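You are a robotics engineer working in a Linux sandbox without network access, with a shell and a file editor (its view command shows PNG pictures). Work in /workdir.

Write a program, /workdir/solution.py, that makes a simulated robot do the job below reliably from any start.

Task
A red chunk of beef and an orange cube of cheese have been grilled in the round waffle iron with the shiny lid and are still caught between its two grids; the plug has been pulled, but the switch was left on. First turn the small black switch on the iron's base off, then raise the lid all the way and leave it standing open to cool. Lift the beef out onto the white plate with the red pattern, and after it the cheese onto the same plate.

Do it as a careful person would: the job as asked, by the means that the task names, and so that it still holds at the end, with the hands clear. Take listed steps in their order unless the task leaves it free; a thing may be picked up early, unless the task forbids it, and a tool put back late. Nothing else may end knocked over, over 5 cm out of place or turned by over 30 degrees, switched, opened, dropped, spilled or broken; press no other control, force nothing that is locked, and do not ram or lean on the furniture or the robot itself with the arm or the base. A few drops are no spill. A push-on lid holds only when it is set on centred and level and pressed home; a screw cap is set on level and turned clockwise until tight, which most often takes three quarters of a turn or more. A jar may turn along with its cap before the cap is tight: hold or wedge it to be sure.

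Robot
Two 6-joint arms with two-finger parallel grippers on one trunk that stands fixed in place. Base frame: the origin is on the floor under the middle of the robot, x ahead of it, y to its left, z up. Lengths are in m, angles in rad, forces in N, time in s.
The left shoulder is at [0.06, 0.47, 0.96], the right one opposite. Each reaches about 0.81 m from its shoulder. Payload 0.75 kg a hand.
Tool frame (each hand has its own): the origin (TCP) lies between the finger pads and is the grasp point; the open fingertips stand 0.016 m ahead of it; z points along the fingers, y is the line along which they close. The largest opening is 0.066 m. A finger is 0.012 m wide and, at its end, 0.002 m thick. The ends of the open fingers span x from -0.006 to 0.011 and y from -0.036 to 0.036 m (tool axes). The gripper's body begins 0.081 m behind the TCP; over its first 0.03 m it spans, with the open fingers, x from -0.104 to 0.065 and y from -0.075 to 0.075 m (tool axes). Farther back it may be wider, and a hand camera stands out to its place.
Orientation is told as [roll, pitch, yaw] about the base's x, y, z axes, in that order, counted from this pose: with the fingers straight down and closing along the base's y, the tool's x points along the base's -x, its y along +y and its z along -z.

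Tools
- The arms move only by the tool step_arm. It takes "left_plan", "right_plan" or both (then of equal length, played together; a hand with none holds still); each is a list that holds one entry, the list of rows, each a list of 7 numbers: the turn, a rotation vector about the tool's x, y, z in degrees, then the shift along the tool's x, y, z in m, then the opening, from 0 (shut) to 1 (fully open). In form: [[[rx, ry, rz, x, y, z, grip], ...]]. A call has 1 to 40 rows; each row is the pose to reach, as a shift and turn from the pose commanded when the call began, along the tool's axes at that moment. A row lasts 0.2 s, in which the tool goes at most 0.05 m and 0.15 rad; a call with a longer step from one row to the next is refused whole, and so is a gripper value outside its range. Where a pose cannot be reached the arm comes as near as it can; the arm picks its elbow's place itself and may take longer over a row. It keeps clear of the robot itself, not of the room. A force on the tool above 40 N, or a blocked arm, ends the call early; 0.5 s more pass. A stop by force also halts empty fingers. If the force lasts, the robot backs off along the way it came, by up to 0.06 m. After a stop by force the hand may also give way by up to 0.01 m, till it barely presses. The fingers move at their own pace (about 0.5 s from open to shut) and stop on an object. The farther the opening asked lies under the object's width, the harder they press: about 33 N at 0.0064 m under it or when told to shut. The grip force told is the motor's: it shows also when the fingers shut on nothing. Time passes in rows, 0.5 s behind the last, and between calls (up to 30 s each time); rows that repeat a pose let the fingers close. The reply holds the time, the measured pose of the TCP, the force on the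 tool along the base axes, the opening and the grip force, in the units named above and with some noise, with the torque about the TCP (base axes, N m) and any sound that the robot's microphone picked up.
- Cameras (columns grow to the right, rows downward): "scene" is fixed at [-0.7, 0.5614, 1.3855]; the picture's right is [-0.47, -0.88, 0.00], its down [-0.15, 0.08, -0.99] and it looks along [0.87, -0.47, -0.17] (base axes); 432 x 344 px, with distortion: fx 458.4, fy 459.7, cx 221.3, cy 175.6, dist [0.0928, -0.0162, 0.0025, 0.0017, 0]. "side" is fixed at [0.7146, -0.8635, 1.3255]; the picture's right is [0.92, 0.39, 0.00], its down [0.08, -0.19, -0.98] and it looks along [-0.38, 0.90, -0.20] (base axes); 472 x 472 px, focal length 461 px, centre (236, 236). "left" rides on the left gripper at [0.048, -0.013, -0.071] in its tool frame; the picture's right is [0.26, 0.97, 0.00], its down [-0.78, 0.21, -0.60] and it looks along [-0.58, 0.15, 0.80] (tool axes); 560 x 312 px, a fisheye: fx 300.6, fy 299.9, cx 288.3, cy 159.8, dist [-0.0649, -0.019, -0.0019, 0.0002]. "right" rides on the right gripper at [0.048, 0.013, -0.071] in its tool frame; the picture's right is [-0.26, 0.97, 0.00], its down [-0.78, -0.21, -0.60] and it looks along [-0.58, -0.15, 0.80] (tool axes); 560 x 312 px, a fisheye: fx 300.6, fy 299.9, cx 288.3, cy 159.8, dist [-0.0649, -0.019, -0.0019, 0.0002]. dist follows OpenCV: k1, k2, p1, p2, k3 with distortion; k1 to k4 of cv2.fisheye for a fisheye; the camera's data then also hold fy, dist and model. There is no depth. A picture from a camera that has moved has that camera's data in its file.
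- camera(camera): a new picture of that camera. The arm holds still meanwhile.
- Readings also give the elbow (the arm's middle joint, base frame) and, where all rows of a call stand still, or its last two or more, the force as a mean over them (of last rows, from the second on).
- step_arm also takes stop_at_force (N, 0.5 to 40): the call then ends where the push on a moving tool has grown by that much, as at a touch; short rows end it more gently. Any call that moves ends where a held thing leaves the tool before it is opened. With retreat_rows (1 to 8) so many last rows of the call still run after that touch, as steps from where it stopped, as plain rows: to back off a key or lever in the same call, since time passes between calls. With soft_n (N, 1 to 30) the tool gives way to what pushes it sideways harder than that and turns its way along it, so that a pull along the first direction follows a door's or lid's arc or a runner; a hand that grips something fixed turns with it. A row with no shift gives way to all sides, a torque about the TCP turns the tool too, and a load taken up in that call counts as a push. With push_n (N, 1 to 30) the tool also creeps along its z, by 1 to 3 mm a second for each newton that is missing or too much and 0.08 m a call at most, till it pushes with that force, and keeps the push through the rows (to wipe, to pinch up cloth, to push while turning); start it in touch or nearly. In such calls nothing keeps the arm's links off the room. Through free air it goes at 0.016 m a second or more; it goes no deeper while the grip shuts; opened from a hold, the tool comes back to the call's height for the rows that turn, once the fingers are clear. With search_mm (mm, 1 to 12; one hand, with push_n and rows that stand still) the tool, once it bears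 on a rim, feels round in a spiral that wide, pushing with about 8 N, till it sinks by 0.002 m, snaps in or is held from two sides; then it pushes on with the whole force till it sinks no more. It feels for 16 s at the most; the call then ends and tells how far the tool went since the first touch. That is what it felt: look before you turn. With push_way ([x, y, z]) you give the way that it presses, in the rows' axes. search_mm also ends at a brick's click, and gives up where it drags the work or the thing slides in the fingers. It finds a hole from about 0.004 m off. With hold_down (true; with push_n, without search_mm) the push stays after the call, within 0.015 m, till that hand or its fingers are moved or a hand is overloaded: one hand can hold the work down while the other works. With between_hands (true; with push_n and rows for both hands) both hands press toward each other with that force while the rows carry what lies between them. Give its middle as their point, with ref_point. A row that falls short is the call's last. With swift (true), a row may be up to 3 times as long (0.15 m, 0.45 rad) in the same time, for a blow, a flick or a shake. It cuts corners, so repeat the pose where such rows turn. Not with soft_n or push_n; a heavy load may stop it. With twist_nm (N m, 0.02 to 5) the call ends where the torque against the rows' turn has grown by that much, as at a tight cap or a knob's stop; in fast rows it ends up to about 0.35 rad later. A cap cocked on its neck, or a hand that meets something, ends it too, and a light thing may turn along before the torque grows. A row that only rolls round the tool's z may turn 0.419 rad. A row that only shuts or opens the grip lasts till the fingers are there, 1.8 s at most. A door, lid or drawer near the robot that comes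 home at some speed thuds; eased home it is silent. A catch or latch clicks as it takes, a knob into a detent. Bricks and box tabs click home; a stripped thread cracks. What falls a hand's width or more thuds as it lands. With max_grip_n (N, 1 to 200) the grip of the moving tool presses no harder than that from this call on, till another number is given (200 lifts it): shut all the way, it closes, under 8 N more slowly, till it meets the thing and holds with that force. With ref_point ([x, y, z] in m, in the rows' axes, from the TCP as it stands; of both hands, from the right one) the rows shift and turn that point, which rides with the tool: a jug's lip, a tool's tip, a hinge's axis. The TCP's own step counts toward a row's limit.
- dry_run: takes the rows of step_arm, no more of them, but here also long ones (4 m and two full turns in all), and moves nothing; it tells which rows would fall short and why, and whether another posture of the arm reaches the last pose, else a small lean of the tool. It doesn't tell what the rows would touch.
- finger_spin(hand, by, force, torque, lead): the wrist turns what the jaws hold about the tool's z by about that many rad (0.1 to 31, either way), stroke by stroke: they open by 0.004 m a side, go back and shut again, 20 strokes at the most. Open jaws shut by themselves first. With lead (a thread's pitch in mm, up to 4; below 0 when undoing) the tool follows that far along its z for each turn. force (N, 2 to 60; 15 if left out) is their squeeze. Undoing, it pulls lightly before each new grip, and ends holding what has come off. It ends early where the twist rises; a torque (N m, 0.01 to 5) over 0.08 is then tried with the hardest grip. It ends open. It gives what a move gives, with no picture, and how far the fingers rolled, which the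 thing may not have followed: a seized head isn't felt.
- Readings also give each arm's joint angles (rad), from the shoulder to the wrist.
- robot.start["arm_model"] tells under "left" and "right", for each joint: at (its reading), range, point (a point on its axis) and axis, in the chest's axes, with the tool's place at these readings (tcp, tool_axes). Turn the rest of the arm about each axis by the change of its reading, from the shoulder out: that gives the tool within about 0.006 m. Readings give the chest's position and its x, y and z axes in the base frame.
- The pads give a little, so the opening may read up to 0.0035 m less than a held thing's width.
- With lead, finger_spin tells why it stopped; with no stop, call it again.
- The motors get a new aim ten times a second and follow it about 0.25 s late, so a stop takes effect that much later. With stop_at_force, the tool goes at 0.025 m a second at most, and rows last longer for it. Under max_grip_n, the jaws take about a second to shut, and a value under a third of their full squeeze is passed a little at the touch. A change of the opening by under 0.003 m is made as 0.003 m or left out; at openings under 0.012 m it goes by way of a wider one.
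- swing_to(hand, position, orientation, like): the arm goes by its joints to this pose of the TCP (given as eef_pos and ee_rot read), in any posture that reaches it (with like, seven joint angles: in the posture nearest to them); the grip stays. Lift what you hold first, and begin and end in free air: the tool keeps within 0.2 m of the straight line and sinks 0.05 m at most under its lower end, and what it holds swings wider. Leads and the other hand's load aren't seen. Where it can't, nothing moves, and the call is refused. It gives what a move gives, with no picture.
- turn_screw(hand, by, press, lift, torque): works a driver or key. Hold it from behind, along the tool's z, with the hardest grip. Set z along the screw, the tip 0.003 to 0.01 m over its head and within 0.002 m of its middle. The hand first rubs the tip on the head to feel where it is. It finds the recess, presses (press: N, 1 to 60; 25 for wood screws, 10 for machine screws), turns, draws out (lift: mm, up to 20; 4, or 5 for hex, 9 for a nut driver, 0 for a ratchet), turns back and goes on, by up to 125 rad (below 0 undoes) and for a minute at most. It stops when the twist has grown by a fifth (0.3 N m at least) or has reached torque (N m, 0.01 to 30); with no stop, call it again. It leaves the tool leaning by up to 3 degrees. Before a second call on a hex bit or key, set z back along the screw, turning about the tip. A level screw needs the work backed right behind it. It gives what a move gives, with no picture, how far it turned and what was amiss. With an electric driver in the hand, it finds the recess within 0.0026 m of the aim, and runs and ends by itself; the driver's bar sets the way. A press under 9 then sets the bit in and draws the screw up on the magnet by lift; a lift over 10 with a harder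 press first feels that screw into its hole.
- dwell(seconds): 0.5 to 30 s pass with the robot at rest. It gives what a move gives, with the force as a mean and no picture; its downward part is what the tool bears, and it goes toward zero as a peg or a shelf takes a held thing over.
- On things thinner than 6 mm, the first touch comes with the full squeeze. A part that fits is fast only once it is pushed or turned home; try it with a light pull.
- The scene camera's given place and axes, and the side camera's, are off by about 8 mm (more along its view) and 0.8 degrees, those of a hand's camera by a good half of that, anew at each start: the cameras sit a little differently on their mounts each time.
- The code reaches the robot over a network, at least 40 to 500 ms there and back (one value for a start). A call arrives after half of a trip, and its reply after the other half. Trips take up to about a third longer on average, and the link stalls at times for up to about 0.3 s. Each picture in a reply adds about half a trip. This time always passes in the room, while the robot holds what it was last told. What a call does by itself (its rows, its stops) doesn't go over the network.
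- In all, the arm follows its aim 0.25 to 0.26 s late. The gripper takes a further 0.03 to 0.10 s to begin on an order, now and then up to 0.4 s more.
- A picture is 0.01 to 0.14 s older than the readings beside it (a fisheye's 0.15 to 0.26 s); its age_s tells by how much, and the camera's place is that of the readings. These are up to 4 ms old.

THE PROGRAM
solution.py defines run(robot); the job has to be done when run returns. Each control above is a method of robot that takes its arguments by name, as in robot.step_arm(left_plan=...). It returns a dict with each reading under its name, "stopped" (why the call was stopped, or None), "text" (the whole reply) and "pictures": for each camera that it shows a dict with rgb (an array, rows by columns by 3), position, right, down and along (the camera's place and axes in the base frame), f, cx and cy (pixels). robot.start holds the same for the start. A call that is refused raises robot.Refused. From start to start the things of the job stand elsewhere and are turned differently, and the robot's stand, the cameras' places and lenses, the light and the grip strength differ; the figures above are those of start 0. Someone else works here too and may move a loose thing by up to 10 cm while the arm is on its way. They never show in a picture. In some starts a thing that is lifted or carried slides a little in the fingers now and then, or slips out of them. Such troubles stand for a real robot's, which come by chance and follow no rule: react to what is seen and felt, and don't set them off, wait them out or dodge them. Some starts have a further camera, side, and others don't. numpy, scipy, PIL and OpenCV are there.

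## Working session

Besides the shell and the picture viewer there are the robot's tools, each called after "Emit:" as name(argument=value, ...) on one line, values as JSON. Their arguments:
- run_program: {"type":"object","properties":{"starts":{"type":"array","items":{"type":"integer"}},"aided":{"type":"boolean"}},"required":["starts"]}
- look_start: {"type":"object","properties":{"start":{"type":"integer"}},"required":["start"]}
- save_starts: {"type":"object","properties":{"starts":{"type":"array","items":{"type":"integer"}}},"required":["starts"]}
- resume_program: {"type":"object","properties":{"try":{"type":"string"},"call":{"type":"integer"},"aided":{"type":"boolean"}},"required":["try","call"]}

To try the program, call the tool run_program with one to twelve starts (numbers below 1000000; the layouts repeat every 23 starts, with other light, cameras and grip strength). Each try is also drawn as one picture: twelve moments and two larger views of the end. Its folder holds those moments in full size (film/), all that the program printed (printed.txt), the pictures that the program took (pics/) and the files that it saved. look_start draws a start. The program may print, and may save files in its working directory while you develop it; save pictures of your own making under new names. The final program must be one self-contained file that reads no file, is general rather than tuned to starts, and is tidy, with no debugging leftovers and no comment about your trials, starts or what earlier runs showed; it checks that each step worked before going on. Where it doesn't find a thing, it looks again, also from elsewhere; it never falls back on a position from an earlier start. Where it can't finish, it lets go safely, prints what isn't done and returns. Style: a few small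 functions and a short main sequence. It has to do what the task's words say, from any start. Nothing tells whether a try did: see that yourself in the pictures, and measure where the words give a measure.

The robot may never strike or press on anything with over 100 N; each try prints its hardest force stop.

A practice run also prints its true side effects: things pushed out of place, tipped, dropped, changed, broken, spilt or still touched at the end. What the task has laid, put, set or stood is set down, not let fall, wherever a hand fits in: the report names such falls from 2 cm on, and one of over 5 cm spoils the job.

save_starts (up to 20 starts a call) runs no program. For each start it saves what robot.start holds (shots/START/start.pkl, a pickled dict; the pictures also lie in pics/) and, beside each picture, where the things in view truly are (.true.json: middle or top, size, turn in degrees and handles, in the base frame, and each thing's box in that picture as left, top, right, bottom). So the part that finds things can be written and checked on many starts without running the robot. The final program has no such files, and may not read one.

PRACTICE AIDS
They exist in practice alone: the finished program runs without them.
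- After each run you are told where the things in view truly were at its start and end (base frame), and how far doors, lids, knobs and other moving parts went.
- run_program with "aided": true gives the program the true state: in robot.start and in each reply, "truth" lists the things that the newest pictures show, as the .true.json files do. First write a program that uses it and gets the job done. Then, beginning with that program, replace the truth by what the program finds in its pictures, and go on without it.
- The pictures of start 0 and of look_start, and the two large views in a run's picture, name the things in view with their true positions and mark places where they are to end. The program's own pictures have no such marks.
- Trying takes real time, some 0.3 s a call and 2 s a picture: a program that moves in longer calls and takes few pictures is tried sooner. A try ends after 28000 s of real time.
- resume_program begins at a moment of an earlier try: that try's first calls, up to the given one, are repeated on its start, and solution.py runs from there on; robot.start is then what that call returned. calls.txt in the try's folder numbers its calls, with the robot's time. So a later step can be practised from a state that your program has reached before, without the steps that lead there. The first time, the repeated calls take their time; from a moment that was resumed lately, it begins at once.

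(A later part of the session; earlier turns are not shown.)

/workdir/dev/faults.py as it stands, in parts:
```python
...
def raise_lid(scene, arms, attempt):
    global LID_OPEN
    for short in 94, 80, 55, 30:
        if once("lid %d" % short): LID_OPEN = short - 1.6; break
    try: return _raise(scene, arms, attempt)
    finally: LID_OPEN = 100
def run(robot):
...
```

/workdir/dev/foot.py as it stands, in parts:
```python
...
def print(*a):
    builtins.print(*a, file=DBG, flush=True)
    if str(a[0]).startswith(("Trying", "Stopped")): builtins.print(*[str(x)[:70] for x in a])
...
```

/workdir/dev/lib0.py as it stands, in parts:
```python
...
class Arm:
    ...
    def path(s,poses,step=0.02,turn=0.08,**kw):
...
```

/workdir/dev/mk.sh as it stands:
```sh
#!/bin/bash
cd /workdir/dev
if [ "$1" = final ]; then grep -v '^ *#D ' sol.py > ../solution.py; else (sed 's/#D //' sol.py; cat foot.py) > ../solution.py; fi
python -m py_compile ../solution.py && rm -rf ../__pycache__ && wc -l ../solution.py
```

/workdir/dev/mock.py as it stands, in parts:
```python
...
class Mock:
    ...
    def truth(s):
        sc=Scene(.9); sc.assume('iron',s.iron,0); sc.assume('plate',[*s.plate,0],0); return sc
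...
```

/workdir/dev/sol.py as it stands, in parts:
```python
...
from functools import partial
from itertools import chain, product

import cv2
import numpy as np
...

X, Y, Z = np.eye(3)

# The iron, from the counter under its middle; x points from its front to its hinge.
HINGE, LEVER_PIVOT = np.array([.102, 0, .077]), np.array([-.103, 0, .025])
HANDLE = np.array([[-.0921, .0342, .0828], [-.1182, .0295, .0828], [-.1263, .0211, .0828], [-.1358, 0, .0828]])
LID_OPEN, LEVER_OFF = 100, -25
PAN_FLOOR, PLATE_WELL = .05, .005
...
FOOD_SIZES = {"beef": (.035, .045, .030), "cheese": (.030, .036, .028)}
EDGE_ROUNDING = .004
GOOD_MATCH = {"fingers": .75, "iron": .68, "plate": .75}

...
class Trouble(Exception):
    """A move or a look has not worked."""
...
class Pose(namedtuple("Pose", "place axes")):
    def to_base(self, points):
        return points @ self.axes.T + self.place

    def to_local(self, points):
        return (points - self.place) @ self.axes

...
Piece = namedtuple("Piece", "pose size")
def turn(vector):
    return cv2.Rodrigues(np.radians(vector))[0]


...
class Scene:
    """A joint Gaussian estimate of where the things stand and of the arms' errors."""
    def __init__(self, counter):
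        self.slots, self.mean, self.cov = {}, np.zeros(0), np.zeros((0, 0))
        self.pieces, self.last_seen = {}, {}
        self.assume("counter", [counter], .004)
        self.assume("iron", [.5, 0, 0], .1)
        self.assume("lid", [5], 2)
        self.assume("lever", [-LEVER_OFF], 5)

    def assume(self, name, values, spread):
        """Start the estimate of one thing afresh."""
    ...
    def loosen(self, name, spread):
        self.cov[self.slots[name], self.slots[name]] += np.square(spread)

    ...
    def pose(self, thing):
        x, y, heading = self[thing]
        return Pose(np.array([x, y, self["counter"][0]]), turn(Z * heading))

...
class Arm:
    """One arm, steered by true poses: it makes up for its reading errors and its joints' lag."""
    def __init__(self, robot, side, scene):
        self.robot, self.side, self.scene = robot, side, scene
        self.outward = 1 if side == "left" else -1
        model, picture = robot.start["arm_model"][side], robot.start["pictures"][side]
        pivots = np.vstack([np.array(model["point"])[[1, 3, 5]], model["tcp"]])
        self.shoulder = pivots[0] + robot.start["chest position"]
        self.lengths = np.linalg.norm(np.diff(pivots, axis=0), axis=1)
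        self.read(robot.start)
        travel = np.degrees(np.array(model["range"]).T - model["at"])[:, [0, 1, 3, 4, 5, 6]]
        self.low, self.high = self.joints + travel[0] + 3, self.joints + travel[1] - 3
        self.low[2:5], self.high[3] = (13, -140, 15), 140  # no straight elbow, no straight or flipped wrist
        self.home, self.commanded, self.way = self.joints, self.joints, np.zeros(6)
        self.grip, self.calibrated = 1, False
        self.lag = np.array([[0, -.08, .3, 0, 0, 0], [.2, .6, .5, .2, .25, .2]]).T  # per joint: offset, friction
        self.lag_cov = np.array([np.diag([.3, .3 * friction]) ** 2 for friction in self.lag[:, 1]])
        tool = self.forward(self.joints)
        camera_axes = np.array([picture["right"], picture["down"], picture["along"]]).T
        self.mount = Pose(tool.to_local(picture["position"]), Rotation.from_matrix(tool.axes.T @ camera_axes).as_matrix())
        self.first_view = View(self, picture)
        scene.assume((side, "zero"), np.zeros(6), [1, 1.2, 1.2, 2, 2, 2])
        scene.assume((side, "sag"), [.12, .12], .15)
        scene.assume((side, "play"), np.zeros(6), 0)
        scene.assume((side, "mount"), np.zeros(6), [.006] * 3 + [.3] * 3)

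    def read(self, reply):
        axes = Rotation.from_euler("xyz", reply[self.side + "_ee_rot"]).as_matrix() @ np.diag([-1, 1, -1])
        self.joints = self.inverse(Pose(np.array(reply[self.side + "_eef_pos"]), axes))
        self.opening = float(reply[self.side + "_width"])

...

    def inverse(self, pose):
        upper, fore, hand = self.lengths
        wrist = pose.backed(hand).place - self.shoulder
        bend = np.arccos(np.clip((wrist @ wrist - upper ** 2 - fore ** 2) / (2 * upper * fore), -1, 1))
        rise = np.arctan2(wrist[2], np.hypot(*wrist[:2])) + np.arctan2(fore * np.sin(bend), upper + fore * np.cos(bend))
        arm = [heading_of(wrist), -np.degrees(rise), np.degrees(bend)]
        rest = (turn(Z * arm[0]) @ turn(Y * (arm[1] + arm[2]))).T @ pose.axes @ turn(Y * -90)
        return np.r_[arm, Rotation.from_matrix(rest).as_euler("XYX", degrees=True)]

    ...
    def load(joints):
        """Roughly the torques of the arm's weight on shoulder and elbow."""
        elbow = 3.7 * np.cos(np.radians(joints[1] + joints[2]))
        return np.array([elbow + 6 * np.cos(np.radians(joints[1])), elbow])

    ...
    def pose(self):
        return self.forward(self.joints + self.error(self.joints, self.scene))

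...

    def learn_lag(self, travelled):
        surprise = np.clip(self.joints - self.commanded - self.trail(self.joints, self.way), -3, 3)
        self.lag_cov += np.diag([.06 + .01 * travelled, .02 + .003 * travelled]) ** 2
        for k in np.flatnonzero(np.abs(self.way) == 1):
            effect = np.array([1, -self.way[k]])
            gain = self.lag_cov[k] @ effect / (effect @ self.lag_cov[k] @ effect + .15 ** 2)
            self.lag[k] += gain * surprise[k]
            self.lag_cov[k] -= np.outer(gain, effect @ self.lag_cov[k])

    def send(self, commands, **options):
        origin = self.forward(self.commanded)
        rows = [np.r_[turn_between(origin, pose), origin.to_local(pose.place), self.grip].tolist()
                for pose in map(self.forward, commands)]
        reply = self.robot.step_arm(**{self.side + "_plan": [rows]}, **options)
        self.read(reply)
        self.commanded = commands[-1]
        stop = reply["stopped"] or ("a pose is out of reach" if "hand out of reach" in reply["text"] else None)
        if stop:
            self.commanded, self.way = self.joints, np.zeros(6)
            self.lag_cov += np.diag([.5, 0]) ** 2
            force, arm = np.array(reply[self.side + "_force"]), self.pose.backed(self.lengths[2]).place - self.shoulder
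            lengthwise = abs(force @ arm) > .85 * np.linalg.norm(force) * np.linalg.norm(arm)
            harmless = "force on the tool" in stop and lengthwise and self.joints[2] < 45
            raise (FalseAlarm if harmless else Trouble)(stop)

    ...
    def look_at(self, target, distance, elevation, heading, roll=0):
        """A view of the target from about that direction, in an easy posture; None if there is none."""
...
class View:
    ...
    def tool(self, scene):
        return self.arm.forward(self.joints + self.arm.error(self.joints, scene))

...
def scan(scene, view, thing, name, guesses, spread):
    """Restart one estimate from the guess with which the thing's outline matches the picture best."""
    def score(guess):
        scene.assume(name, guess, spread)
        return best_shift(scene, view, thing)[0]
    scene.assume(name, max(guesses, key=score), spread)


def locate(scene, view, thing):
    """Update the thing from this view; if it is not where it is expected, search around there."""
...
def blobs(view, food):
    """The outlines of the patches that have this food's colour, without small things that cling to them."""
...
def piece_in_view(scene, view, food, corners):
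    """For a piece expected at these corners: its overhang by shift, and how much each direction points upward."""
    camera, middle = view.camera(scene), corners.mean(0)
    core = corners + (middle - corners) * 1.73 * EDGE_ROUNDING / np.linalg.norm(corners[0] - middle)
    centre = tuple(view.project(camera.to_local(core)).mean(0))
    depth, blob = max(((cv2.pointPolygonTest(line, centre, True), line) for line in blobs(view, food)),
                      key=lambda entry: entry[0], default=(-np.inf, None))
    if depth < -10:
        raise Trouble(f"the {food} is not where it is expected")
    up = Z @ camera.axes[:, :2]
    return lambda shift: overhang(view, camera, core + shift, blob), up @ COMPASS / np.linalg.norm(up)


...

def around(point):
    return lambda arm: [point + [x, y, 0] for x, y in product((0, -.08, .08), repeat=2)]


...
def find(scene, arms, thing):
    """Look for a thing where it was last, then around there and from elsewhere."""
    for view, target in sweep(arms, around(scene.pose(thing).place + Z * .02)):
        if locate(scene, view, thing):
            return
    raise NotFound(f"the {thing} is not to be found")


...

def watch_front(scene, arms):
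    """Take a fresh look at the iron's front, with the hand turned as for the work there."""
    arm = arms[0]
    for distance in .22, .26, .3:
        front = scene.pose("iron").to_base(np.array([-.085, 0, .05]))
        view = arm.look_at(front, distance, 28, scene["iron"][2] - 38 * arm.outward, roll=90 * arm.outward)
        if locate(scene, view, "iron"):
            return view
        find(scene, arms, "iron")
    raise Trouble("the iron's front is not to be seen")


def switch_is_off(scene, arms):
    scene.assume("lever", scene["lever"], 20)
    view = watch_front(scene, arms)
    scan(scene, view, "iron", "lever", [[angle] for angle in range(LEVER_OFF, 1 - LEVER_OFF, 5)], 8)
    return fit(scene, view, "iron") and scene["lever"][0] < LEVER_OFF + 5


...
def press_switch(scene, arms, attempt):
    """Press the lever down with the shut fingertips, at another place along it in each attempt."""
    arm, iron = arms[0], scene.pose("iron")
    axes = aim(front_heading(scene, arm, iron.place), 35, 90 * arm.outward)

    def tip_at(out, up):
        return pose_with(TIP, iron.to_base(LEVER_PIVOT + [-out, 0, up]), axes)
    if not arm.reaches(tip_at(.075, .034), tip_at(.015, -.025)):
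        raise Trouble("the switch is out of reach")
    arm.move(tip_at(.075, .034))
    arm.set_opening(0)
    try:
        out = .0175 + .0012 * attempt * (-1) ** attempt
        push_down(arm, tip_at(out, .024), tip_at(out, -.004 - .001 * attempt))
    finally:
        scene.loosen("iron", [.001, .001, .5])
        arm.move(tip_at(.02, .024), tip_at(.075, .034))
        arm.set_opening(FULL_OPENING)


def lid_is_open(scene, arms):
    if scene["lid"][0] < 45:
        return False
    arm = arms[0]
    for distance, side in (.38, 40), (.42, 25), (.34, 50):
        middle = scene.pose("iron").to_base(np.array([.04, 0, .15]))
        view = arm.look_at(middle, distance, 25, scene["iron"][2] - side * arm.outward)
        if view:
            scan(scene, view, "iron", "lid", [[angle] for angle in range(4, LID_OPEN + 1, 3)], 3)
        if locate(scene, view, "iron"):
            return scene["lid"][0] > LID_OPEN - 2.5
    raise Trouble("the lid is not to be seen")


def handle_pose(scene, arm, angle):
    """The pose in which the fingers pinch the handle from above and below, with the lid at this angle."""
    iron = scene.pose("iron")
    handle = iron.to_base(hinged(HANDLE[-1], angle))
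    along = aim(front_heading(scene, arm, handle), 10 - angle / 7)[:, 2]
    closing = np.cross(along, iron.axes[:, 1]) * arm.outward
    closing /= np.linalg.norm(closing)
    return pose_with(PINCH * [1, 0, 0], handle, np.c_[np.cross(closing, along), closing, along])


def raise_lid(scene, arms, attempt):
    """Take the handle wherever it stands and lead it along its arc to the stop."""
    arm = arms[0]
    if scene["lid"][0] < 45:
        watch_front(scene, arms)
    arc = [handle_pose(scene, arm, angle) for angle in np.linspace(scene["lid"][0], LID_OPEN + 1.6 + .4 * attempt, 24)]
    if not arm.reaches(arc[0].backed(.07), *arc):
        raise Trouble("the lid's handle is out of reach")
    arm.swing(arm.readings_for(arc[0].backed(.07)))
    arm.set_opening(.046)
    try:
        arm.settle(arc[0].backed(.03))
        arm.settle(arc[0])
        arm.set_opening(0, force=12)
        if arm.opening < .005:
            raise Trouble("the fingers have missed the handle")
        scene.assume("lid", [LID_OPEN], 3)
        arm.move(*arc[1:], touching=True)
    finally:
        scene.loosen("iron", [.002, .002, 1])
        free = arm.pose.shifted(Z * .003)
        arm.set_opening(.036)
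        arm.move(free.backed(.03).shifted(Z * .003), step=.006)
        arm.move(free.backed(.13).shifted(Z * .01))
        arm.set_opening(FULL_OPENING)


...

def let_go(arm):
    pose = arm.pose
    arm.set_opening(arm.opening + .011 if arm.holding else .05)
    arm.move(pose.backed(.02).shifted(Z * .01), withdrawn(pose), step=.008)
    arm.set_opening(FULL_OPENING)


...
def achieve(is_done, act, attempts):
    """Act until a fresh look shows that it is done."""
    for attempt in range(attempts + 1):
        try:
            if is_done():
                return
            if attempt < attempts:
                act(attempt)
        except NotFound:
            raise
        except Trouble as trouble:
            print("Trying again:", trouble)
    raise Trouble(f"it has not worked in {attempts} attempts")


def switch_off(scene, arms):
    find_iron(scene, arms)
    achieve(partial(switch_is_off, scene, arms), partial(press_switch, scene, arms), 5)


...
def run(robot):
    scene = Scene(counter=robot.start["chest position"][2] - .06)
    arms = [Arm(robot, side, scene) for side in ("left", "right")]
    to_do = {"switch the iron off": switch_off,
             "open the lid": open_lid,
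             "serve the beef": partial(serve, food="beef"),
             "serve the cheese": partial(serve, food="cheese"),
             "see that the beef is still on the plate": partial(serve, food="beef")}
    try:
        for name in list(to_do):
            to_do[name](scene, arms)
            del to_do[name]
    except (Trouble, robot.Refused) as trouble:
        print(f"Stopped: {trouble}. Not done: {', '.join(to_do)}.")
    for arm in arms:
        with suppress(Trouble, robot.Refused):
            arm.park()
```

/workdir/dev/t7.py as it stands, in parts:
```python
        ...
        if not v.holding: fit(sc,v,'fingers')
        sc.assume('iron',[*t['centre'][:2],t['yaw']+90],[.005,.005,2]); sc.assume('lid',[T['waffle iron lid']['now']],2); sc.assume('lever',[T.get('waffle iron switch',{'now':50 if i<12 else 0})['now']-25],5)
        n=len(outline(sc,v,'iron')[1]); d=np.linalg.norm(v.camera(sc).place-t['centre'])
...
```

```bash
cd /workdir; grep -A72 'FAULT lid' runs/017_start138/debug.txt | cut -c1-150
```

```text
Trying FAULT lid 55
 l  #21 [0.423 0.341 1.036] err [-0.1  0.1  2.4] q [-29 -97 117  41  28  54] F [ 1 -2 -8] w 0.0659
 look #22
   fit iron 137 matched 0.83 surprise 1.6
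   arch 11
 l  #23 [0.396 0.286 1.021] err [0.7 0.3 2.3] q [-51 -86 132 113  56 -51] F [-6 11  2] w 0.0659
 grip [0.046] {} -> 0.0451 0.1
 l  #25 [0.435 0.282 1.011] err [ 0.6 -1.9 -1.1] q [-45 -79 127 121  53 -56] F [-11   7   3] w 0.0451
 l  #26 [0.436 0.284 1.013] err [1.  0.5 1.3] q [-45 -80 127 121  53 -56] F [ 7 -5 -6] w 0.0451
 l  #27 [0.463 0.281 1.006] err [-1.9 -1.4 -0.6] q [-41 -76 123 125  50 -58] F [-10   7   2] w 0.0451
 l  #28 [0.465 0.281 1.007] err [-0.1 -1.6 -0.5] q [-41 -75 122 125  51 -58] F [-8  8  3] w 0.0451
 grip [0] {'force': 12} -> 0.0118 13.1
 lT #30 [0.57  0.284 1.172] err [ 0.7  2.1 -4.9] q [-32 -74  88 104  37 -22] F [-17  10  -4] w 0.0144
 grip [0.036] {} -> 0.0365 0.3
 l  #32 [0.545 0.284 1.158] err [  4.6   1.8 -20.8] q [-34 -77  94 101  40 -21] F [22 -9 -6] w 0.0371
 l  #33 [0.438 0.278 1.2  ] err [-2.9 -0.4  8.8] q [-48 -93 105  95  52 -14] F [ 12 -10   4] w 0.0362
 grip [0.066] {} -> 0.0659 0.1
raise_lid [0] ->  | iron [ 0.5988  0.2846 -0.2622] lid 53.4 lever -27.0 plate 
      truth switch -0.0 lid 5.3 chunk [0.597, 0.247, 0.965] plate [0.513, 0.002, 0.912] cube [0.597, 0.312, 0.964] iron [0.599, 0.28, 0.936] lid [0.98
   arch 23
 l  #35 [0.441 0.458 1.185] err [-0.2  1.7 -1.9] q [ 16 -84  70 -37  88  55] F [-12  -5 -12] w 0.0659
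 look #36
   fit iron 77 matched 0.60 surprise 2.2
   fit iron 75 matched 0.60 surprise 1.0
   fit iron 66 matched 0.71 surprise 0.3
   fit iron 91 matched 0.44 surprise 1.4
   fit iron 68 matched 0.75 surprise 0.7
   fit iron 104 matched 0.45 surprise 1.3
lid_is_open [] -> False | iron [  0.5949   0.2813 -34.2397] lid 6.7 lever -27.1 plate 
      truth switch -0.0 lid 5.3 chunk [0.597, 0.247, 0.965] plate [0.513, 0.002, 0.912] cube [0.597, 0.312, 0.964] iron [0.599, 0.28, 0.936] lid [0.98
 l  #38 [0.479 0.436 1.021] err [ 1.5 -0.7  2.9] q [  16  -82  110  -73   50 -155] F [2 1 6] w 0.0659
 look #39
   fit iron 137 matched 0.55 surprise 7.1
   fit iron 137 matched 0.57 surprise 4.1
   fit iron 130 matched 0.61 surprise 1.7
   fit iron 141 matched 0.66 surprise 2.0
   fit iron 131 matched 0.58 surprise 3.6
   fit iron 154 matched 0.81 surprise 3.1
   arch 31
 l  #41 [0.392 0.28  1.017] err [ 0.4  0.4 -1.3] q [-52 -85 132 114  56 -52] F [ 2 -1  7] w 0.0659
 grip [0.046] {} -> 0.0458 0.0
 l  #43 [0.429 0.28  1.011] err [-1.5  1.9 -0.9] q [-46 -80 128 120  52 -56] F [-10   8   2] w 0.0458
 l  #44 [0.431 0.278 1.012] err [ 0.5  0.  -0. ] q [-46 -80 127 120  53 -56] F [-8 10  2] w 0.0458
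 l  #45 [0.46  0.275 1.008] err [-0.7 -0.8  0.5] q [-42 -76 123 124  51 -58] F [-11   8   2] w 0.0458
 grip [0] {'force': 12} -> 0.0138 9.4
 lT #48 [0.755 0.275 1.204] err [ 3.   1.9 -6.4] q [-24 -35  25  79  32  13] F [-25  13  -5] w 0.0166
 grip [0.036] {} -> 0.0358 0.1
 l  #50 [0.723 0.267 1.213] err [-2.4 -3.9  5.1] q [-26 -44  39  89  33   2] F [ 27 -12   3] w 0.0358
 l  #51 [0.627 0.257 1.209] err [ 0.2 -2.4  1.2] q [-33 -62  68 103  42 -16] F [ 18 -10   3] w 0.0358
 grip [0.066] {} -> 0.0659 0.1
raise_lid [1] ->  | iron [ 0.5947  0.2774 -0.6447] lid 100.0 lever -26.9 plate 
      truth switch -0.0 lid 97.9 chunk [0.605, 0.256, 0.965] plate [0.513, 0.002, 0.912] cube [0.611, 0.32, 0.964] iron [0.609, 0.288, 0.936] lid [0.9
   arch 19
 l  #53 [0.438 0.452 1.184] err [-0.5  2.3 -3.1] q [ 15 -85  71 -36  87  56] F [-13  -4 -12] w 0.0659
 look #54
   fit iron 187 matched 0.75 surprise 21.0
lid_is_open [] -> False | iron [ 0.6001  0.2854 -2.8555] lid 93.7 lever -26.1 plate 
      truth switch -0.0 lid 97.9 chunk [0.605, 0.256, 0.965] plate [0.513, 0.002, 0.912] cube [0.611, 0.32, 0.964] iron [0.609, 0.288, 0.936] lid [0.9
   arch 19
 l  #55 [0.652 0.266 1.211] err [-1.6 -2.9 -0.4] q [-29 -59  63 101  37 -15] F [-17   9  -5] w 0.0659
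 grip [0.046] {} -> 0.0451 0.1
 l  #57 [0.693 0.273 1.213] err [-0.6  0.2 -0.8] q [-26 -52  51  95  33  -7] F [-19   8  -5] w 0.0451
 l  #58 [0.724 0.277 1.215] err [ 0.1  0.6 -0.5] q [-24 -45  40  87  31   2] F [-22   9  -6] w 0.0451
 grip [0] {'force': 12} -> 0.0 0.0
 grip [0.036] {} -> 0.0362 0.0
 l  #61 [0.696 0.273 1.224] err [0.6 0.1 3.6] q [-26 -52  49  94  32  -5] F [ 24 -10   3] w 0.0362
 l  #62 [0.595 0.264 1.22 ] err [-0.7  0.1 -1. ] q [-34 -68  75 101  41 -16] F [ 16 -12   3] w 0.0362
 grip [0.066] {} -> 0.0659 0.0
Trying again: the fingers have missed the handle
   arch 19
 l  #64 [0.45  0.467 1.188] err [-0.5  2.7  0.8] q [ 17 -82  66 -38  90  59] F [-13  -5 -12] w 0.0659
 look #65
   fit iron 186 matched 0.81 surprise 8.5
```

```bash
cd /workdir/dev; python - <<'E'
s=open('sol.py').read()
s=s.replace('LID_OPEN, LEVER_OFF = 100, -25','LID_SHUT, LID_OPEN, LEVER_OFF = 5, 100, -25')
s=s.replace('self.assume("lid", [5], 2)','self.assume("lid", [LID_SHUT], 2)')
old=s[s.index('def watch_front'):s.index('def switch_is_off')]
new='''def look_at_front(scene, arm, distance=.22):
    """A view of the iron's front, with the hand turned as for the work there."""
    front = scene.pose("iron").to_base(np.array([-.085, 0, .05]))
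    return arm.look_at(front, distance, 28, scene["iron"][2] - 38 * arm.outward, roll=90 * arm.outward)


def watch_front(scene, arms):
    """Update the iron from a fresh view of its front, which is returned."""
    for distance in .22, .26, .3:
        view = look_at_front(scene, arms[0], distance)
        if locate(scene, view, "iron"):
            return view
        find(scene, arms, "iron")
    raise Trouble("the iron's front is not to be seen")


'''
s=s.replace(old,new)
old=s[s.index('def lid_is_open'):s.index('def handle_pose')]
new='''def lid_stands(scene):
    return scene["lid"][0] > LID_OPEN / 2


def lid_is_open(scene, arms):
    """Measure the angle of a lid that has been raised: it either stands or has fallen shut again."""
    if not lid_stands(scene):
        return False
    arm, middle = arms[0], scene.pose("iron").to_base(np.array([.04, 0, .15]))
    for distance, side in (.38, 40), (.42, 25), (.34, 50):
        view = arm.look_at(middle, distance, 25, scene["iron"][2] - side * arm.outward)
        if view:
            scan(scene, view, "iron", "lid", [[angle] for angle in (LID_SHUT, *range(LID_OPEN, 60, -3))], 3)
            if locate(scene, view if lid_stands(scene) else look_at_front(scene, arm), "iron"):
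                return scene["lid"][0] > LID_OPEN - 2.5
    scene.assume("lid", [LID_OPEN], 3)
    raise Trouble("the lid is not to be seen")


'''
s=s.replace(old,new)
s=s.replace('''    if scene["lid"][0] < 45:
        watch_front(scene, arms)''','''    if not lid_stands(scene):
        watch_front(scene, arms)''')
s=s.replace('scene.loosen("iron", [.002, .002, 1])','scene.loosen("iron", LOOSE)')
s=s.replace('EDGE_ROUNDING = .004','EDGE_ROUNDING = .004\nLOOSE = [.002, .002, 1]')
open('sol.py','w').write(s)
s=open('faults.py').read()
s=s.replace("    finally: LID_OPEN = 100","    finally:\n        if LID_OPEN < 100 and scene['lid'][0] > 20: scene.assume('lid', [100], 3)\n        LID_OPEN = 100")
open('faults.py','w').write(s)
E
cat > r2.py <<'E'
"""replay a logged run up to the first lid check, with several loosenings: python r2.py RUN..."""
import sys,pickle,copy as cp; sys.path.insert(0,'.')
import sol
from sol import *
class Done(Exception): pass
class Rp:
    class Refused(Exception): pass
    def __init__(s,run): s.start,s.log=pickle.load(open('../runs/%s/log.pkl'%run,'rb')); s.k=0; s.truth={}
    def nxt(s,call):
        if call=='camera':
            while s.log[s.k]['call']!='camera': s.k+=1
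        elif s.log[s.k]['call']=='camera': return s.log[s.k-1]
        r=s.log[s.k]; s.k+=1; s.truth.update({t['name']:t for t in r.get('truth') or []}); return r
    def step_arm(s,**k): return s.nxt('step_arm')
    def camera(s,**k): return s.nxt('camera')
_fitted=sol.fitted; last=[0]
def f(*a,**k):
    r=_fitted(*a,**k); last[0]=r[0]; return r
sol.fitted=f
for run in sys.argv[1:]:
    R=Rp(run); scene=Scene(.9); arms=[Arm(R,d,scene) for d in('left','right')]; sol.LOOSE=[0,0,0]
    try:
        switch_off(scene,arms); raise_lid(scene,arms,0)
    except Exception as e: print(run,'ERR',repr(e)); continue
    k=R.k; m,c=scene.mean.copy(),scene.cov.copy(); out=[]; i0=scene['iron'].copy()
    for L in [.002,.002,1],[.004,.004,2],[.006,.006,3]:
        R.k=k; scene.mean,scene.cov=m.copy(),c.copy(); scene.loosen('iron',L)
        try: lid_is_open(scene,arms)
        except Exception as e: out.append(repr(e)); continue
        d=scene['iron']-i0; out.append('%.1f m%.2f d(%d,%d,%.1f)'%(scene['lid'][0],last[0],d[0]*1000,d[1]*1000,d[2]))
    t=R.truth.get('waffle iron lid',{}).get('now'); print(run,t,' | '.join(out),flush=True)
E
export OMP_NUM_THREADS=1; (python r2.py 015_start105 015_start115 015_start117 015_start127 015_start129 015_start133 017_start142 > a.txt 2>&1 & python r2.py 014_start27 014_start92 014_start95 014_start99 014_start112 013_start70 013_start78 013_start85 > b.txt 2>&1; wait); cat a.txt b.txt | cut -c1-200
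```

```text
015_start105 100.0 100.3 m0.88 d(0,0,-0.9) | 100.3 m0.88 d(0,0,-1.1) | 100.2 m0.89 d(0,0,-1.1)
015_start115 100.0 98.9 m0.87 d(0,1,-2.5) | 99.3 m0.88 d(1,1,-3.4) | 99.4 m0.89 d(2,2,-3.6)
015_start117 100.0 99.8 m0.88 d(0,-1,0.3) | 99.9 m0.88 d(1,-1,0.4) | 99.9 m0.88 d(1,-1,0.5)
015_start127 100.0 99.2 m0.82 d(0,4,-3.0) | 99.6 m0.81 d(0,7,-4.2) | 99.8 m0.83 d(1,7,-4.6)
015_start129 100.0 99.6 m0.91 d(0,2,-1.5) | 99.6 m0.92 d(2,3,-2.0) | 99.6 m0.92 d(3,4,-2.1)
015_start133 100.0 99.9 m0.87 d(0,0,0.2) | 100.0 m0.88 d(0,0,0.2) | 100.0 m0.87 d(-1,0,0.2)
017_start142 94.8 93.9 m0.85 d(0,1,-0.0) | 93.9 m0.85 d(0,1,-0.2) | 94.2 m0.81 d(0,2,-0.8)
014_start27 97.7 97.5 m0.87 d(0,0,0.1) | 97.5 m0.86 d(-1,0,0.1) | 97.5 m0.86 d(-1,0,0.2)
014_start92 100.0 99.5 m0.87 d(0,0,-1.7) | 99.6 m0.86 d(1,1,-2.2) | 99.7 m0.86 d(2,2,-2.4)
014_start95 100.0 99.8 m0.89 d(0,1,-0.9) | 100.0 m0.88 d(0,1,-1.2) | 99.9 m0.89 d(0,1,-1.2)
014_start99 100.0 99.1 m0.87 d(0,2,-2.6) | 99.3 m0.88 d(2,4,-3.6) | 99.2 m0.88 d(3,4,-3.8)
014_start112 100.0 99.4 m0.91 d(0,2,-1.6) | 99.5 m0.92 d(1,3,-2.1) | 99.5 m0.92 d(1,3,-2.2)
013_start70 ERR KeyError('right')
013_start78 ERR KeyError('left')
Trying again: the iron's front is not to be seen
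013_start85 ERR IndexError('list index out of range')
```

```bash
cd /workdir/dev; sed -i 's/scene.loosen("iron", LOOSE)/scene.loosen("iron", [.005, .005, 2.5])/; /^LOOSE = /d' sol.py; grep -v '^ *#D ' sol.py | awk 'length>120{print NR": "length": "$0}'; grep -n lambda sol.py | cut -c1-150; python -m pyflakes sol.py 2>&1 | head; grep -c '^def \|^    def ' sol.py
```

```text
217: 122:         self.mount = Pose(tool.to_local(picture["position"]), Rotation.from_matrix(tool.axes.T @ camera_axes).as_matrix())
631: 126:     partly_hidden = any(np.linalg.norm(scene.pieces[other].pose.place - near) < .08 for other in scene.pieces.keys() - {food})
959: 127:         passed = [Piece(Pose(place + Z * piece.size[2] / 2, turn(Z * (heading + quarter))), piece.size) for quarter in (0, 90)]
393:        self.swing(self.readings_for(min(options, key=lambda option: option[0])[1]))
561:    return fit(scene, view, thing, max(results, key=lambda result: result[0]))
572:    return fit(scene, view, "fingers", max(results, key=lambda result: result[0]))
632:    cost, piece = min(fits, key=lambda entry: entry[0], default=(np.inf, None))
647:                      key=lambda entry: entry[0], default=(-np.inf, None))
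651:    return lambda shift: overhang(view, camera, core + shift, blob), up @ COMPASS / np.linalg.norm(up)
671:    return min(np.arange(-.002, .014, .0005), key=lambda slide: abs(np.median(gaps(-Z * slide)[upward < -.85])))
690:    return lambda arm: [point + [x, y, 0] for x, y in product((0, -.08, .08), repeat=2)]
696:        return lambda arm: [np.array([x, y * arm.outward, scene["counter"][0] + .06]) for x, y in product(xs, ys)]
701:            arms.sort(key=lambda arm: np.linalg.norm(arm.shoulder[:2] - scene["iron"][:2]))
748:    for view, target in sweep(arms, lambda arm: [last, pan, scene.pose("plate").place] + around(last)(arm)[1:]):
917:    for cost, place, heading, tilt in sorted(options, key=lambda option: option[0]):
951:    return min((carry for carry in options if carry.landing), key=lambda carry: carry.cost, default=None)
972:    choices = [(arms, lambda arm: plate_spots(scene, arm, food))]
973:    choices += [([giver], lambda arm, taker=taker: passing_spots(scene, taker, food, piece))
1103:    achieve(partial(is_served, scene, arms, food), lambda _: carry_once(scene, arms, food), 7)
python3.13: No module named pyflakes
118
```

```bash
cd /workdir/dev; python - <<'E'
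import re
s=open('sol.py').read()
def rep(a,b,n=1):
    global s
    assert s.count(a)>=1,a
    s=s.replace(a,b)
rep('from itertools import chain, product\n','from itertools import chain, product\nfrom operator import itemgetter\n')
s=re.sub(r'key=lambda (option|result|entry): \1\[0\]','key=FIRST',s)
rep('X, Y, Z = np.eye(3)\n','X, Y, Z = np.eye(3)\nFIRST = itemgetter(0)\n')
rep('''        camera_axes = np.array([picture["right"], picture["down"], picture["along"]]).T
        self.mount = Pose(tool.to_local(picture["position"]), Rotation.from_matrix(tool.axes.T @ camera_axes).as_matrix())
''','''        camera_axes = Rotation.from_matrix(np.c_[picture["right"], picture["down"], picture["along"]]).as_matrix()
        self.mount = Pose(tool.to_local(picture["position"]), tool.axes.T @ camera_axes)
''')
rep('''    partly_hidden = any(np.linalg.norm(scene.pieces[other].pose.place - near) < .08 for other in scene.pieces.keys() - {food})
''','''    others = [scene.pieces[other].pose.place for other in scene.pieces if other != food]
    partly_hidden = any(np.linalg.norm(place - near) < .08 for place in others)
''')
rep('''        passed = [Piece(Pose(place + Z * piece.size[2] / 2, turn(Z * (heading + quarter))), piece.size) for quarter in (0, 90)]
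''','''        centre = place + Z * piece.size[2] / 2
        passed = [Piece(Pose(centre, turn(Z * (heading + quarter))), piece.size) for quarter in (0, 90)]
''')
rep('''        reply = self.robot.step_arm(**{self.side + "_plan": [rows]}, **options)
''','''        try:
            reply = self.robot.step_arm(**{self.side + "_plan": [rows]}, **options)
        except self.robot.Refused as refusal:
            raise Trouble(refusal) from refusal
''')
rep('except (Trouble, robot.Refused) as trouble:','except Trouble as trouble:')
rep('with suppress(Trouble, robot.Refused):','with suppress(Trouble):')
rep('''    depth, blob = max(((cv2.pointPolygonTest(line, centre, True), line) for line in blobs(view, food)),
                      key=FIRST, default=(-np.inf, None))
''','''    depths = [(cv2.pointPolygonTest(line, centre, True), line) for line in blobs(view, food)]
    depth, blob = max(depths, key=FIRST, default=(-np.inf, None))
''')
rep('''    def send(self, commands, **options):
''','''    def send(self, commands, **options):
        """One call of step_arm with a row for each of these joint commands."""
''')
rep('''    def learn_lag(self, travelled):
''','''    def learn_lag(self, travelled):
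        """Update each joint's offset and friction from where it has come to rest."""
''')
rep('''    def inverse(self, pose):
''','''    def inverse(self, pose):
        """The angles of base, shoulder, elbow, forearm twist, wrist bend and hand roll for a pose."""
''')
rep('''def let_go(arm):
''','''def let_go(arm):
    """Open a little, so that the fingers push nothing aside, and draw back."""
''')
rep('''def around(point):
''','''def around(point):
    """Targets for a sweep: the point and its surroundings."""
''')
open('sol.py','w').write(s)
E
grep -v '^ *#D ' sol.py | awk 'length>120{print NR": "length": "$0}'; python - <<'E'
import ast,re
src=open('/workdir/dev/sol.py').read(); t=ast.parse(src)
names=[n.name for n in ast.walk(t) if isinstance(n,(ast.FunctionDef,ast.ClassDef))]+[x.id for n in t.body if isinstance(n,ast.Assign) for tt in n.targets for x in ast.walk(tt) if isinstance(x,ast.Name)]+[a.name for n in t.body if isinstance(n,ast.ImportFrom) for a in n.names]
print([n for n in names if len(re.findall(r'\b'+n+r'\b',src))<2])
E
export OMP_NUM_THREADS=1; python mock.py 1 12 13 | cut -c1-200; ./mk.sh; cat faults.py >> ../solution.py; echo 'FAULTS = [("lid 30", "drop cheese"), ("lid 55", "plate beef"), ("lid 80", "plate cheese")]' >> ../solution.py; python -m py_compile ../solution.py; rm -rf ../__pycache__
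```

```text
['run', '__getitem__']
== 1 [0 0] calls 80 rows 456 ext [ 30 133 127  30] | lb h-90 e51 e29 dip41 t5 -20,-17,23 | lc h0 e73 e38 dip50 t5 -17,40,28
     tight {'set_down/body/iron': 0, 'set_down/body/plate': 5, 'let_go/body/iron': -1, 'let_go/body/plate': 5}
== 12 [0 0] calls 111 rows 637 ext [ 28 138 126  20] | lb h0 e71 e50 dip55 t0 -122,104,17 | rb h48 e85 e71 dip54 t0 17,11,22 | lc h0 e91 e27 dip31 t15 -25,33,26
     tight {'pick_up/body/iron': 3}
== 13 [0 0] calls 83 rows 519 ext [ 50 145 123  22] | rb h0 e92 e86 dip55 t0 19,-8,21 | rc h0 e88 e97 dip55 t0 -19,8,20
1187 ../solution.py
```

Emit:
run_program(starts=[140,147,157,160,152,155], aided=true)

```text
start 140: the program ran to its end; ended at 301 s after 116 calls; force stops 1, the hardest at 40 N; side effects: waffle iron plug tipped; waffle iron was pushed out of place; waffle iron is still touched; waffle lid was not taken as far as it goes; picture: runs/018_start140/film.png
truly, at the start (base frame, m): waffle iron switch middle [0.336, -0.17, 0.93], turned to 50.0 degrees (shut 0.0, open 50.0); waffle iron lid middle [0.447, -0.17, 0.996], turned to 5.4 degrees (shut 0.0, open 100.0); beef chunk middle [0.451, -0.203, 0.965], turned 90.0 degrees; cake plate middle [0.41, -0.501, 0.912], turned 146.0 degrees; cheese cube middle [0.45, -0.138, 0.964], turned 90.0 degrees; kitchen scale middle [0.45, -0.73, 0.909], turned -90.0 degrees; kitchen scale tare button middle [0.364, -0.785, 0.919], slid to -0.0 (shut 0.0, open 0.002); waffle iron middle [0.452, -0.17, 0.936], turned -90.0 degrees; rolling pin middle [0.66, -0.5, 0.928], turned 92.0 degrees; baking right drawer middle [0.498, -0.579, 0.772], slid to 0.0 (shut 0.0, open 0.345)
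truly, at the end (base frame, m): waffle iron switch middle [0.172, -0.404, 0.861], turned to -0.0 degrees (shut 0.0, open 50.0); waffle iron lid middle [0.211, -0.33, 0.962], turned to 3.1 degrees (shut 0.0, open 100.0); cake plate middle [0.413, -0.507, 0.912], turned 148.0 degrees; cheese cube middle [0.176, -0.317, 0.913], turned 125.0 degrees; waffle iron middle [0.241, -0.326, 0.915], turned -51.0 degrees; kitchen scale middle [0.45, -0.73, 0.909], turned -90.0 degrees; waffle iron cord middle [0.475, -0.17, 0.965]; kitchen scale tare button middle [0.364, -0.785, 0.919], slid to -0.0 (shut 0.0, open 0.002); rolling pin middle [0.66, -0.5, 0.928], turned 92.0 degrees; baking right drawer middle [0.498, -0.579, 0.772], slid to 0.0 (shut 0.0, open 0.345)
truly, parts that move: waffle iron switch turns from 0 (shut) to 50 (open) degrees: 50 at the start, -0 to 50 on the way, -0 at the end; waffle iron lid turns from 0 (shut) to 100 (open) degrees: 5.4 at the start, 2.9 to 56.1 on the way, 3.1 at the end; kitchen scale tare button slides from 0 (shut) to 2 (open) mm: -0 at the start, -0 to -0 on the way, -0 at the end; baking right drawer slides from 0 (shut) to 345 (open) mm: 0 at the start, 0 to 0 on the way, 0 at the end; baking left drawer slides from 0 (shut) to 345 (open) mm: 0 at the start, 0 to 0 on the way, 0 at the end; sifter crank turns from 0 (shut) to 360 (open) degrees: 0 at the start, 0 to 0 on the way, 0 at the end
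Trying FAULT lid 55
Trying again: stopped in row 19 (right hand): the force on the tool passed its limit
Stopped: the iron is not to be found. Not done: open the lid, serve th
calls 116 real 1304 clock [301.1]

start 147: the program ran to its end; ended at 235 s after 106 calls; force stops 0; side effects: none; picture: runs/018_start147/film.png
truly, at the start (base frame, m): waffle iron switch middle [0.286, 0.18, 0.93], turned to 50.0 degrees (shut 0.0, open 50.0); waffle iron lid middle [0.397, 0.18, 0.996], turned to 5.4 degrees (shut 0.0, open 100.0); beef chunk middle [0.401, 0.147, 0.965], turned 90.0 degrees; cake plate middle [0.378, -0.169, 0.912], turned -80.0 degrees; cheese cube middle [0.4, 0.212, 0.964], turned 90.0 degrees; kitchen scale tare button middle [0.314, -0.435, 0.919], slid to -0.0 (shut 0.0, open 0.002); kitchen scale middle [0.4, -0.38, 0.909], turned -90.0 degrees; waffle iron plug middle [0.53, 0.35, 0.921], turned 90.0 degrees; waffle iron middle [0.402, 0.18, 0.936], turned -90.0 degrees; thyme tin middle [0.656, -0.415, 1.391], turned -90.0 degrees; baking left drawer middle [0.448, 0.329, 0.772], slid to 0.0 (shut 0.0, open 0.345); sage tin middle [0.657, -0.339, 1.391], turned -97.0 degrees; sifter crank middle [0.73, 0.565, 1.067], turned to 0.0 degrees (shut 0.0, open 360.0)
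truly, at the end (base frame, m): waffle iron switch middle [0.292, 0.195, 0.92], turned to -0.0 degrees (shut 0.0, open 50.0); waffle iron lid middle [0.534, 0.177, 1.081], turned to 100.0 degrees (shut 0.0, open 100.0); beef chunk middle [0.355, -0.182, 0.92], turned 115.0 degrees; cake plate middle [0.378, -0.169, 0.912], turned -80.0 degrees; cheese cube middle [0.398, -0.148, 0.919], turned 13.0 degrees; kitchen scale tare button middle [0.314, -0.435, 0.919], slid to -0.0 (shut 0.0, open 0.002); kitchen scale middle [0.4, -0.38, 0.909], turned -90.0 degrees; waffle iron plug middle [0.53, 0.35, 0.921], turned 90.0 degrees; waffle iron middle [0.408, 0.186, 0.936], turned -94.0 degrees; thyme tin middle [0.656, -0.415, 1.391], turned -90.0 degrees; baking left drawer middle [0.448, 0.329, 0.772], slid to 0.0 (shut 0.0, open 0.345); sage tin middle [0.657, -0.339, 1.391], turned -97.0 degrees
truly, parts that move: waffle iron switch turns from 0 (shut) to 50 (open) degrees: 50 at the start, -0 to 50 on the way, -0 at the end; waffle iron lid turns from 0 (shut) to 100 (open) degrees: 5.4 at the start, 4.9 to 100 on the way, 100 at the end; kitchen scale tare button slides from 0 (shut) to 2 (open) mm: -0 at the start, -0 to -0 on the way, -0 at the end; baking left drawer slides from 0 (shut) to 345 (open) mm: 0 at the start, 0 to 0 on the way, 0 at the end; sifter crank turns from 0 (shut) to 360 (open) degrees: 0 at the start, 0 to 0 on the way, 0 at the end; baking right drawer slides from 0 (shut) to 345 (open) mm: 0 at the start, 0 to 0 on the way, 0 at the end
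Trying FAULT lid 80
Trying FAULT plate cheese
calls 106 real 756 clock [235.0]

start 157: the program ran to its end; ended at 292 s after 119 calls; force stops 0; side effects: none; picture: runs/018_start157/film.png
truly, at the start (base frame, m): waffle iron switch middle [0.336, 0.13, 0.93], turned to 50.0 degrees (shut 0.0, open 50.0); waffle iron lid middle [0.447, 0.13, 0.996], turned to 5.4 degrees (shut 0.0, open 100.0); beef chunk middle [0.451, 0.097, 0.965], turned 90.0 degrees; cake plate middle [0.427, -0.201, 0.912], turned 158.0 degrees; cheese cube middle [0.45, 0.162, 0.964], turned 90.0 degrees; kitchen scale tare button middle [0.364, -0.485, 0.919], slid to -0.0 (shut 0.0, open 0.002); kitchen scale middle [0.45, -0.43, 0.909], turned -90.0 degrees; waffle iron plug middle [0.58, 0.3, 0.921], turned 90.0 degrees; waffle iron middle [0.452, 0.13, 0.936], turned -90.0 degrees
truly, at the end (base frame, m): waffle iron switch middle [0.343, 0.15, 0.92], turned to -0.0 degrees (shut 0.0, open 50.0); waffle iron lid middle [0.585, 0.125, 1.081], turned to 100.0 degrees (shut 0.0, open 100.0); beef chunk middle [0.397, -0.193, 0.92], turned 117.0 degrees; cake plate middle [0.427, -0.201, 0.912], turned 158.0 degrees; cheese cube middle [0.522, 0.015, 0.915], turned -85.0 degrees; kitchen scale tare button middle [0.364, -0.485, 0.919], slid to -0.0 (shut 0.0, open 0.002); kitchen scale middle [0.45, -0.43, 0.909], turned -90.0 degrees; waffle iron plug middle [0.58, 0.3, 0.921], turned 90.0 degrees; waffle iron middle [0.459, 0.138, 0.936], turned -96.0 degrees
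truly, parts that move: waffle iron switch turns from 0 (shut) to 50 (open) degrees: 50 at the start, -0 to 50 on the way, -0 at the end; waffle iron lid turns from 0 (shut) to 100 (open) degrees: 5.4 at the start, 4.9 to 100 on the way, 100 at the end; kitchen scale tare button slides from 0 (shut) to 2 (open) mm: -0 at the start, -0 to -0 on the way, -0 at the end; baking left drawer slides from 0 (shut) to 345 (open) mm: 0 at the start, 0 to 0 on the way, 0 at the end; sifter crank turns from 0 (shut) to 360 (open) degrees: 0 at the start, 0 to 0 on the way, 0 at the end; baking right drawer slides from 0 (shut) to 345 (open) mm: 0 at the start, 0 to 0 on the way, 0 at the end
Trying FAULT lid 30
Trying FAULT drop cheese
Trying again: slipped
Trying again: no arm can bring the cheese to the plate
Trying again: no arm can bring the cheese to the plate
Trying again: no arm can bring the cheese to the plate
Trying again: no arm can bring the cheese to the plate
Trying again: no arm can bring the cheese to the plate
Trying again: no arm can bring the cheese to the plate
Stopped: it has not worked in 7 attempts. Not done: serve the cheese, 
calls 119 real 932 clock [292.1]

start 160: the program ran to its end; ended at 246 s after 107 calls; force stops 0; side effects: none; picture: runs/018_start160/film.png
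truly, at the start (base frame, m): waffle iron switch middle [0.386, 0.18, 0.93], turned to 50.0 degrees (shut 0.0, open 50.0); waffle iron lid middle [0.497, 0.18, 0.996], turned to 5.4 degrees (shut 0.0, open 100.0); beef chunk middle [0.501, 0.147, 0.965], turned 90.0 degrees; cake plate middle [0.462, -0.148, 0.912], turned -38.0 degrees; cheese cube middle [0.5, 0.212, 0.964], turned 90.0 degrees; kitchen scale tare button middle [0.414, -0.435, 0.919], slid to -0.0 (shut 0.0, open 0.002); kitchen scale middle [0.5, -0.38, 0.909], turned -90.0 degrees; waffle iron plug middle [0.63, 0.35, 0.921], turned 90.0 degrees; waffle iron middle [0.502, 0.18, 0.936], turned -90.0 degrees
truly, at the end (base frame, m): waffle iron switch middle [0.395, 0.194, 0.92], turned to -0.0 degrees (shut 0.0, open 50.0); waffle iron lid middle [0.636, 0.177, 1.081], turned to 100.0 degrees (shut 0.0, open 100.0); beef chunk middle [0.44, -0.166, 0.92], turned 128.0 degrees; cake plate middle [0.462, -0.148, 0.912], turned -38.0 degrees; cheese cube middle [0.463, -0.124, 0.919], turned 124.0 degrees; kitchen scale tare button middle [0.414, -0.435, 0.919], slid to -0.0 (shut 0.0, open 0.002); kitchen scale middle [0.5, -0.38, 0.909], turned -90.0 degrees; waffle iron plug middle [0.63, 0.35, 0.921], turned 90.0 degrees; waffle iron middle [0.51, 0.186, 0.936], turned -94.0 degrees
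truly, parts that move: waffle iron switch turns from 0 (shut) to 50 (open) degrees: 50 at the start, -0 to 50 on the way, -0 at the end; waffle iron lid turns from 0 (shut) to 100 (open) degrees: 5.4 at the start, 4.9 to 100 on the way, 100 at the end; kitchen scale tare button slides from 0 (shut) to 2 (open) mm: -0 at the start, -0 to -0 on the way, -0 at the end; baking left drawer slides from 0 (shut) to 345 (open) mm: 0 at the start, 0 to 0 on the way, 0 at the end; baking right drawer slides from 0 (shut) to 345 (open) mm: 0 at the start, 0 to 0 on the way, 0 at the end; sifter crank turns from 0 (shut) to 360 (open) degrees: 0 at the start, 0 to 0 on the way, 0 at the end
Trying FAULT lid 80
Trying FAULT plate cheese
calls 107 real 769 clock [245.9]

start 152: the program ran to its end; ended at 433 s after 181 calls; force stops 0; side effects: none; picture: runs/018_start152/film.png
truly, at the start (base frame, m): waffle iron switch middle [0.386, 0.08, 0.93], turned to 50.0 degrees (shut 0.0, open 50.0); waffle iron lid middle [0.497, 0.08, 0.996], turned to 5.4 degrees (shut 0.0, open 100.0); cake plate middle [0.532, -0.233, 0.912], turned 135.0 degrees; kitchen scale tare button middle [0.414, -0.535, 0.919], slid to -0.0 (shut 0.0, open 0.002); kitchen scale middle [0.5, -0.48, 0.909], turned -90.0 degrees
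truly, at the end (base frame, m): waffle iron switch middle [0.394, 0.094, 0.92], turned to -0.0 degrees (shut 0.0, open 50.0); waffle iron lid middle [0.635, 0.075, 1.081], turned to 100.0 degrees (shut 0.0, open 100.0); beef chunk middle [0.549, -0.226, 0.92], turned 105.0 degrees; cake plate middle [0.532, -0.233, 0.912], turned 135.0 degrees; cheese cube middle [0.515, -0.25, 0.919], turned 120.0 degrees; kitchen scale tare button middle [0.414, -0.535, 0.919], slid to -0.0 (shut 0.0, open 0.002); kitchen scale middle [0.5, -0.48, 0.909], turned -90.0 degrees
truly, parts that move: waffle iron switch turns from 0 (shut) to 50 (open) degrees: 50 at the start, -0 to 50 on the way, -0 at the end; waffle iron lid turns from 0 (shut) to 100 (open) degrees: 5.4 at the start, 5 to 100 on the way, 100 at the end; kitchen scale tare button slides from 0 (shut) to 2 (open) mm: -0 at the start, -0 to -0 on the way, -0 at the end; baking left drawer slides from 0 (shut) to 345 (open) mm: 0 at the start, 0 to 0 on the way, 0 at the end; sifter crank turns from 0 (shut) to 360 (open) degrees: 0 at the start, 0 to 0 on the way, 0 at the end; baking right drawer slides from 0 (shut) to 345 (open) mm: 0 at the start, 0 to 0 on the way, 0 at the end
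Trying FAULT lid 80
Trying FAULT plate cheese
calls 181 real 1270 clock [433.1]

start 155: the program ran to its end; ended at 290 s after 141 calls; force stops 0; side effects: none; picture: runs/018_start155/film.png
truly, at the start (base frame, m): waffle iron switch middle [0.336, 0.13, 0.93], turned to 50.0 degrees (shut 0.0, open 50.0); waffle iron lid middle [0.447, 0.13, 0.996], turned to 5.4 degrees (shut 0.0, open 100.0); beef chunk middle [0.451, 0.097, 0.965], turned 90.0 degrees; cake plate middle [0.481, -0.104, 0.912], turned -179.0 degrees; cheese cube middle [0.45, 0.162, 0.964], turned 90.0 degrees; kitchen scale tare button middle [0.364, -0.485, 0.919], slid to -0.0 (shut 0.0, open 0.002); kitchen scale middle [0.45, -0.43, 0.909], turned -90.0 degrees; waffle iron plug middle [0.58, 0.3, 0.921], turned 90.0 degrees; waffle iron middle [0.452, 0.13, 0.936], turned -90.0 degrees
truly, at the end (base frame, m): waffle iron switch middle [0.342, 0.146, 0.92], turned to -0.0 degrees (shut 0.0, open 50.0); waffle iron lid middle [0.584, 0.127, 1.081], turned to 100.0 degrees (shut 0.0, open 100.0); beef chunk middle [0.46, -0.121, 0.92], turned 124.0 degrees; cake plate middle [0.481, -0.104, 0.912], turned -179.0 degrees; cheese cube middle [0.49, -0.074, 0.919], turned 56.0 degrees; kitchen scale tare button middle [0.364, -0.485, 0.919], slid to -0.0 (shut 0.0, open 0.002); kitchen scale middle [0.45, -0.43, 0.909], turned -90.0 degrees; waffle iron plug middle [0.58, 0.3, 0.921], turned 90.0 degrees; waffle iron middle [0.458, 0.137, 0.936], turned -95.0 degrees
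truly, parts that move: waffle iron switch turns from 0 (shut) to 50 (open) degrees: 50 at the start, -0 to 50 on the way, -0 at the end; waffle iron lid turns from 0 (shut) to 100 (open) degrees: 5.4 at the start, 4.8 to 100 on the way, 100 at the end; kitchen scale tare button slides from 0 (shut) to 2 (open) mm: -0 at the start, -0 to -0 on the way, -0 at the end; baking left drawer slides from 0 (shut) to 345 (open) mm: 0 at the start, 0 to 0 on the way, 0 at the end; baking right drawer slides from 0 (shut) to 345 (open) mm: 0 at the start, 0 to 0 on the way, 0 at the end
Trying FAULT lid 80
Trying FAULT plate cheese
calls 141 real 913 clock [289.6]
```

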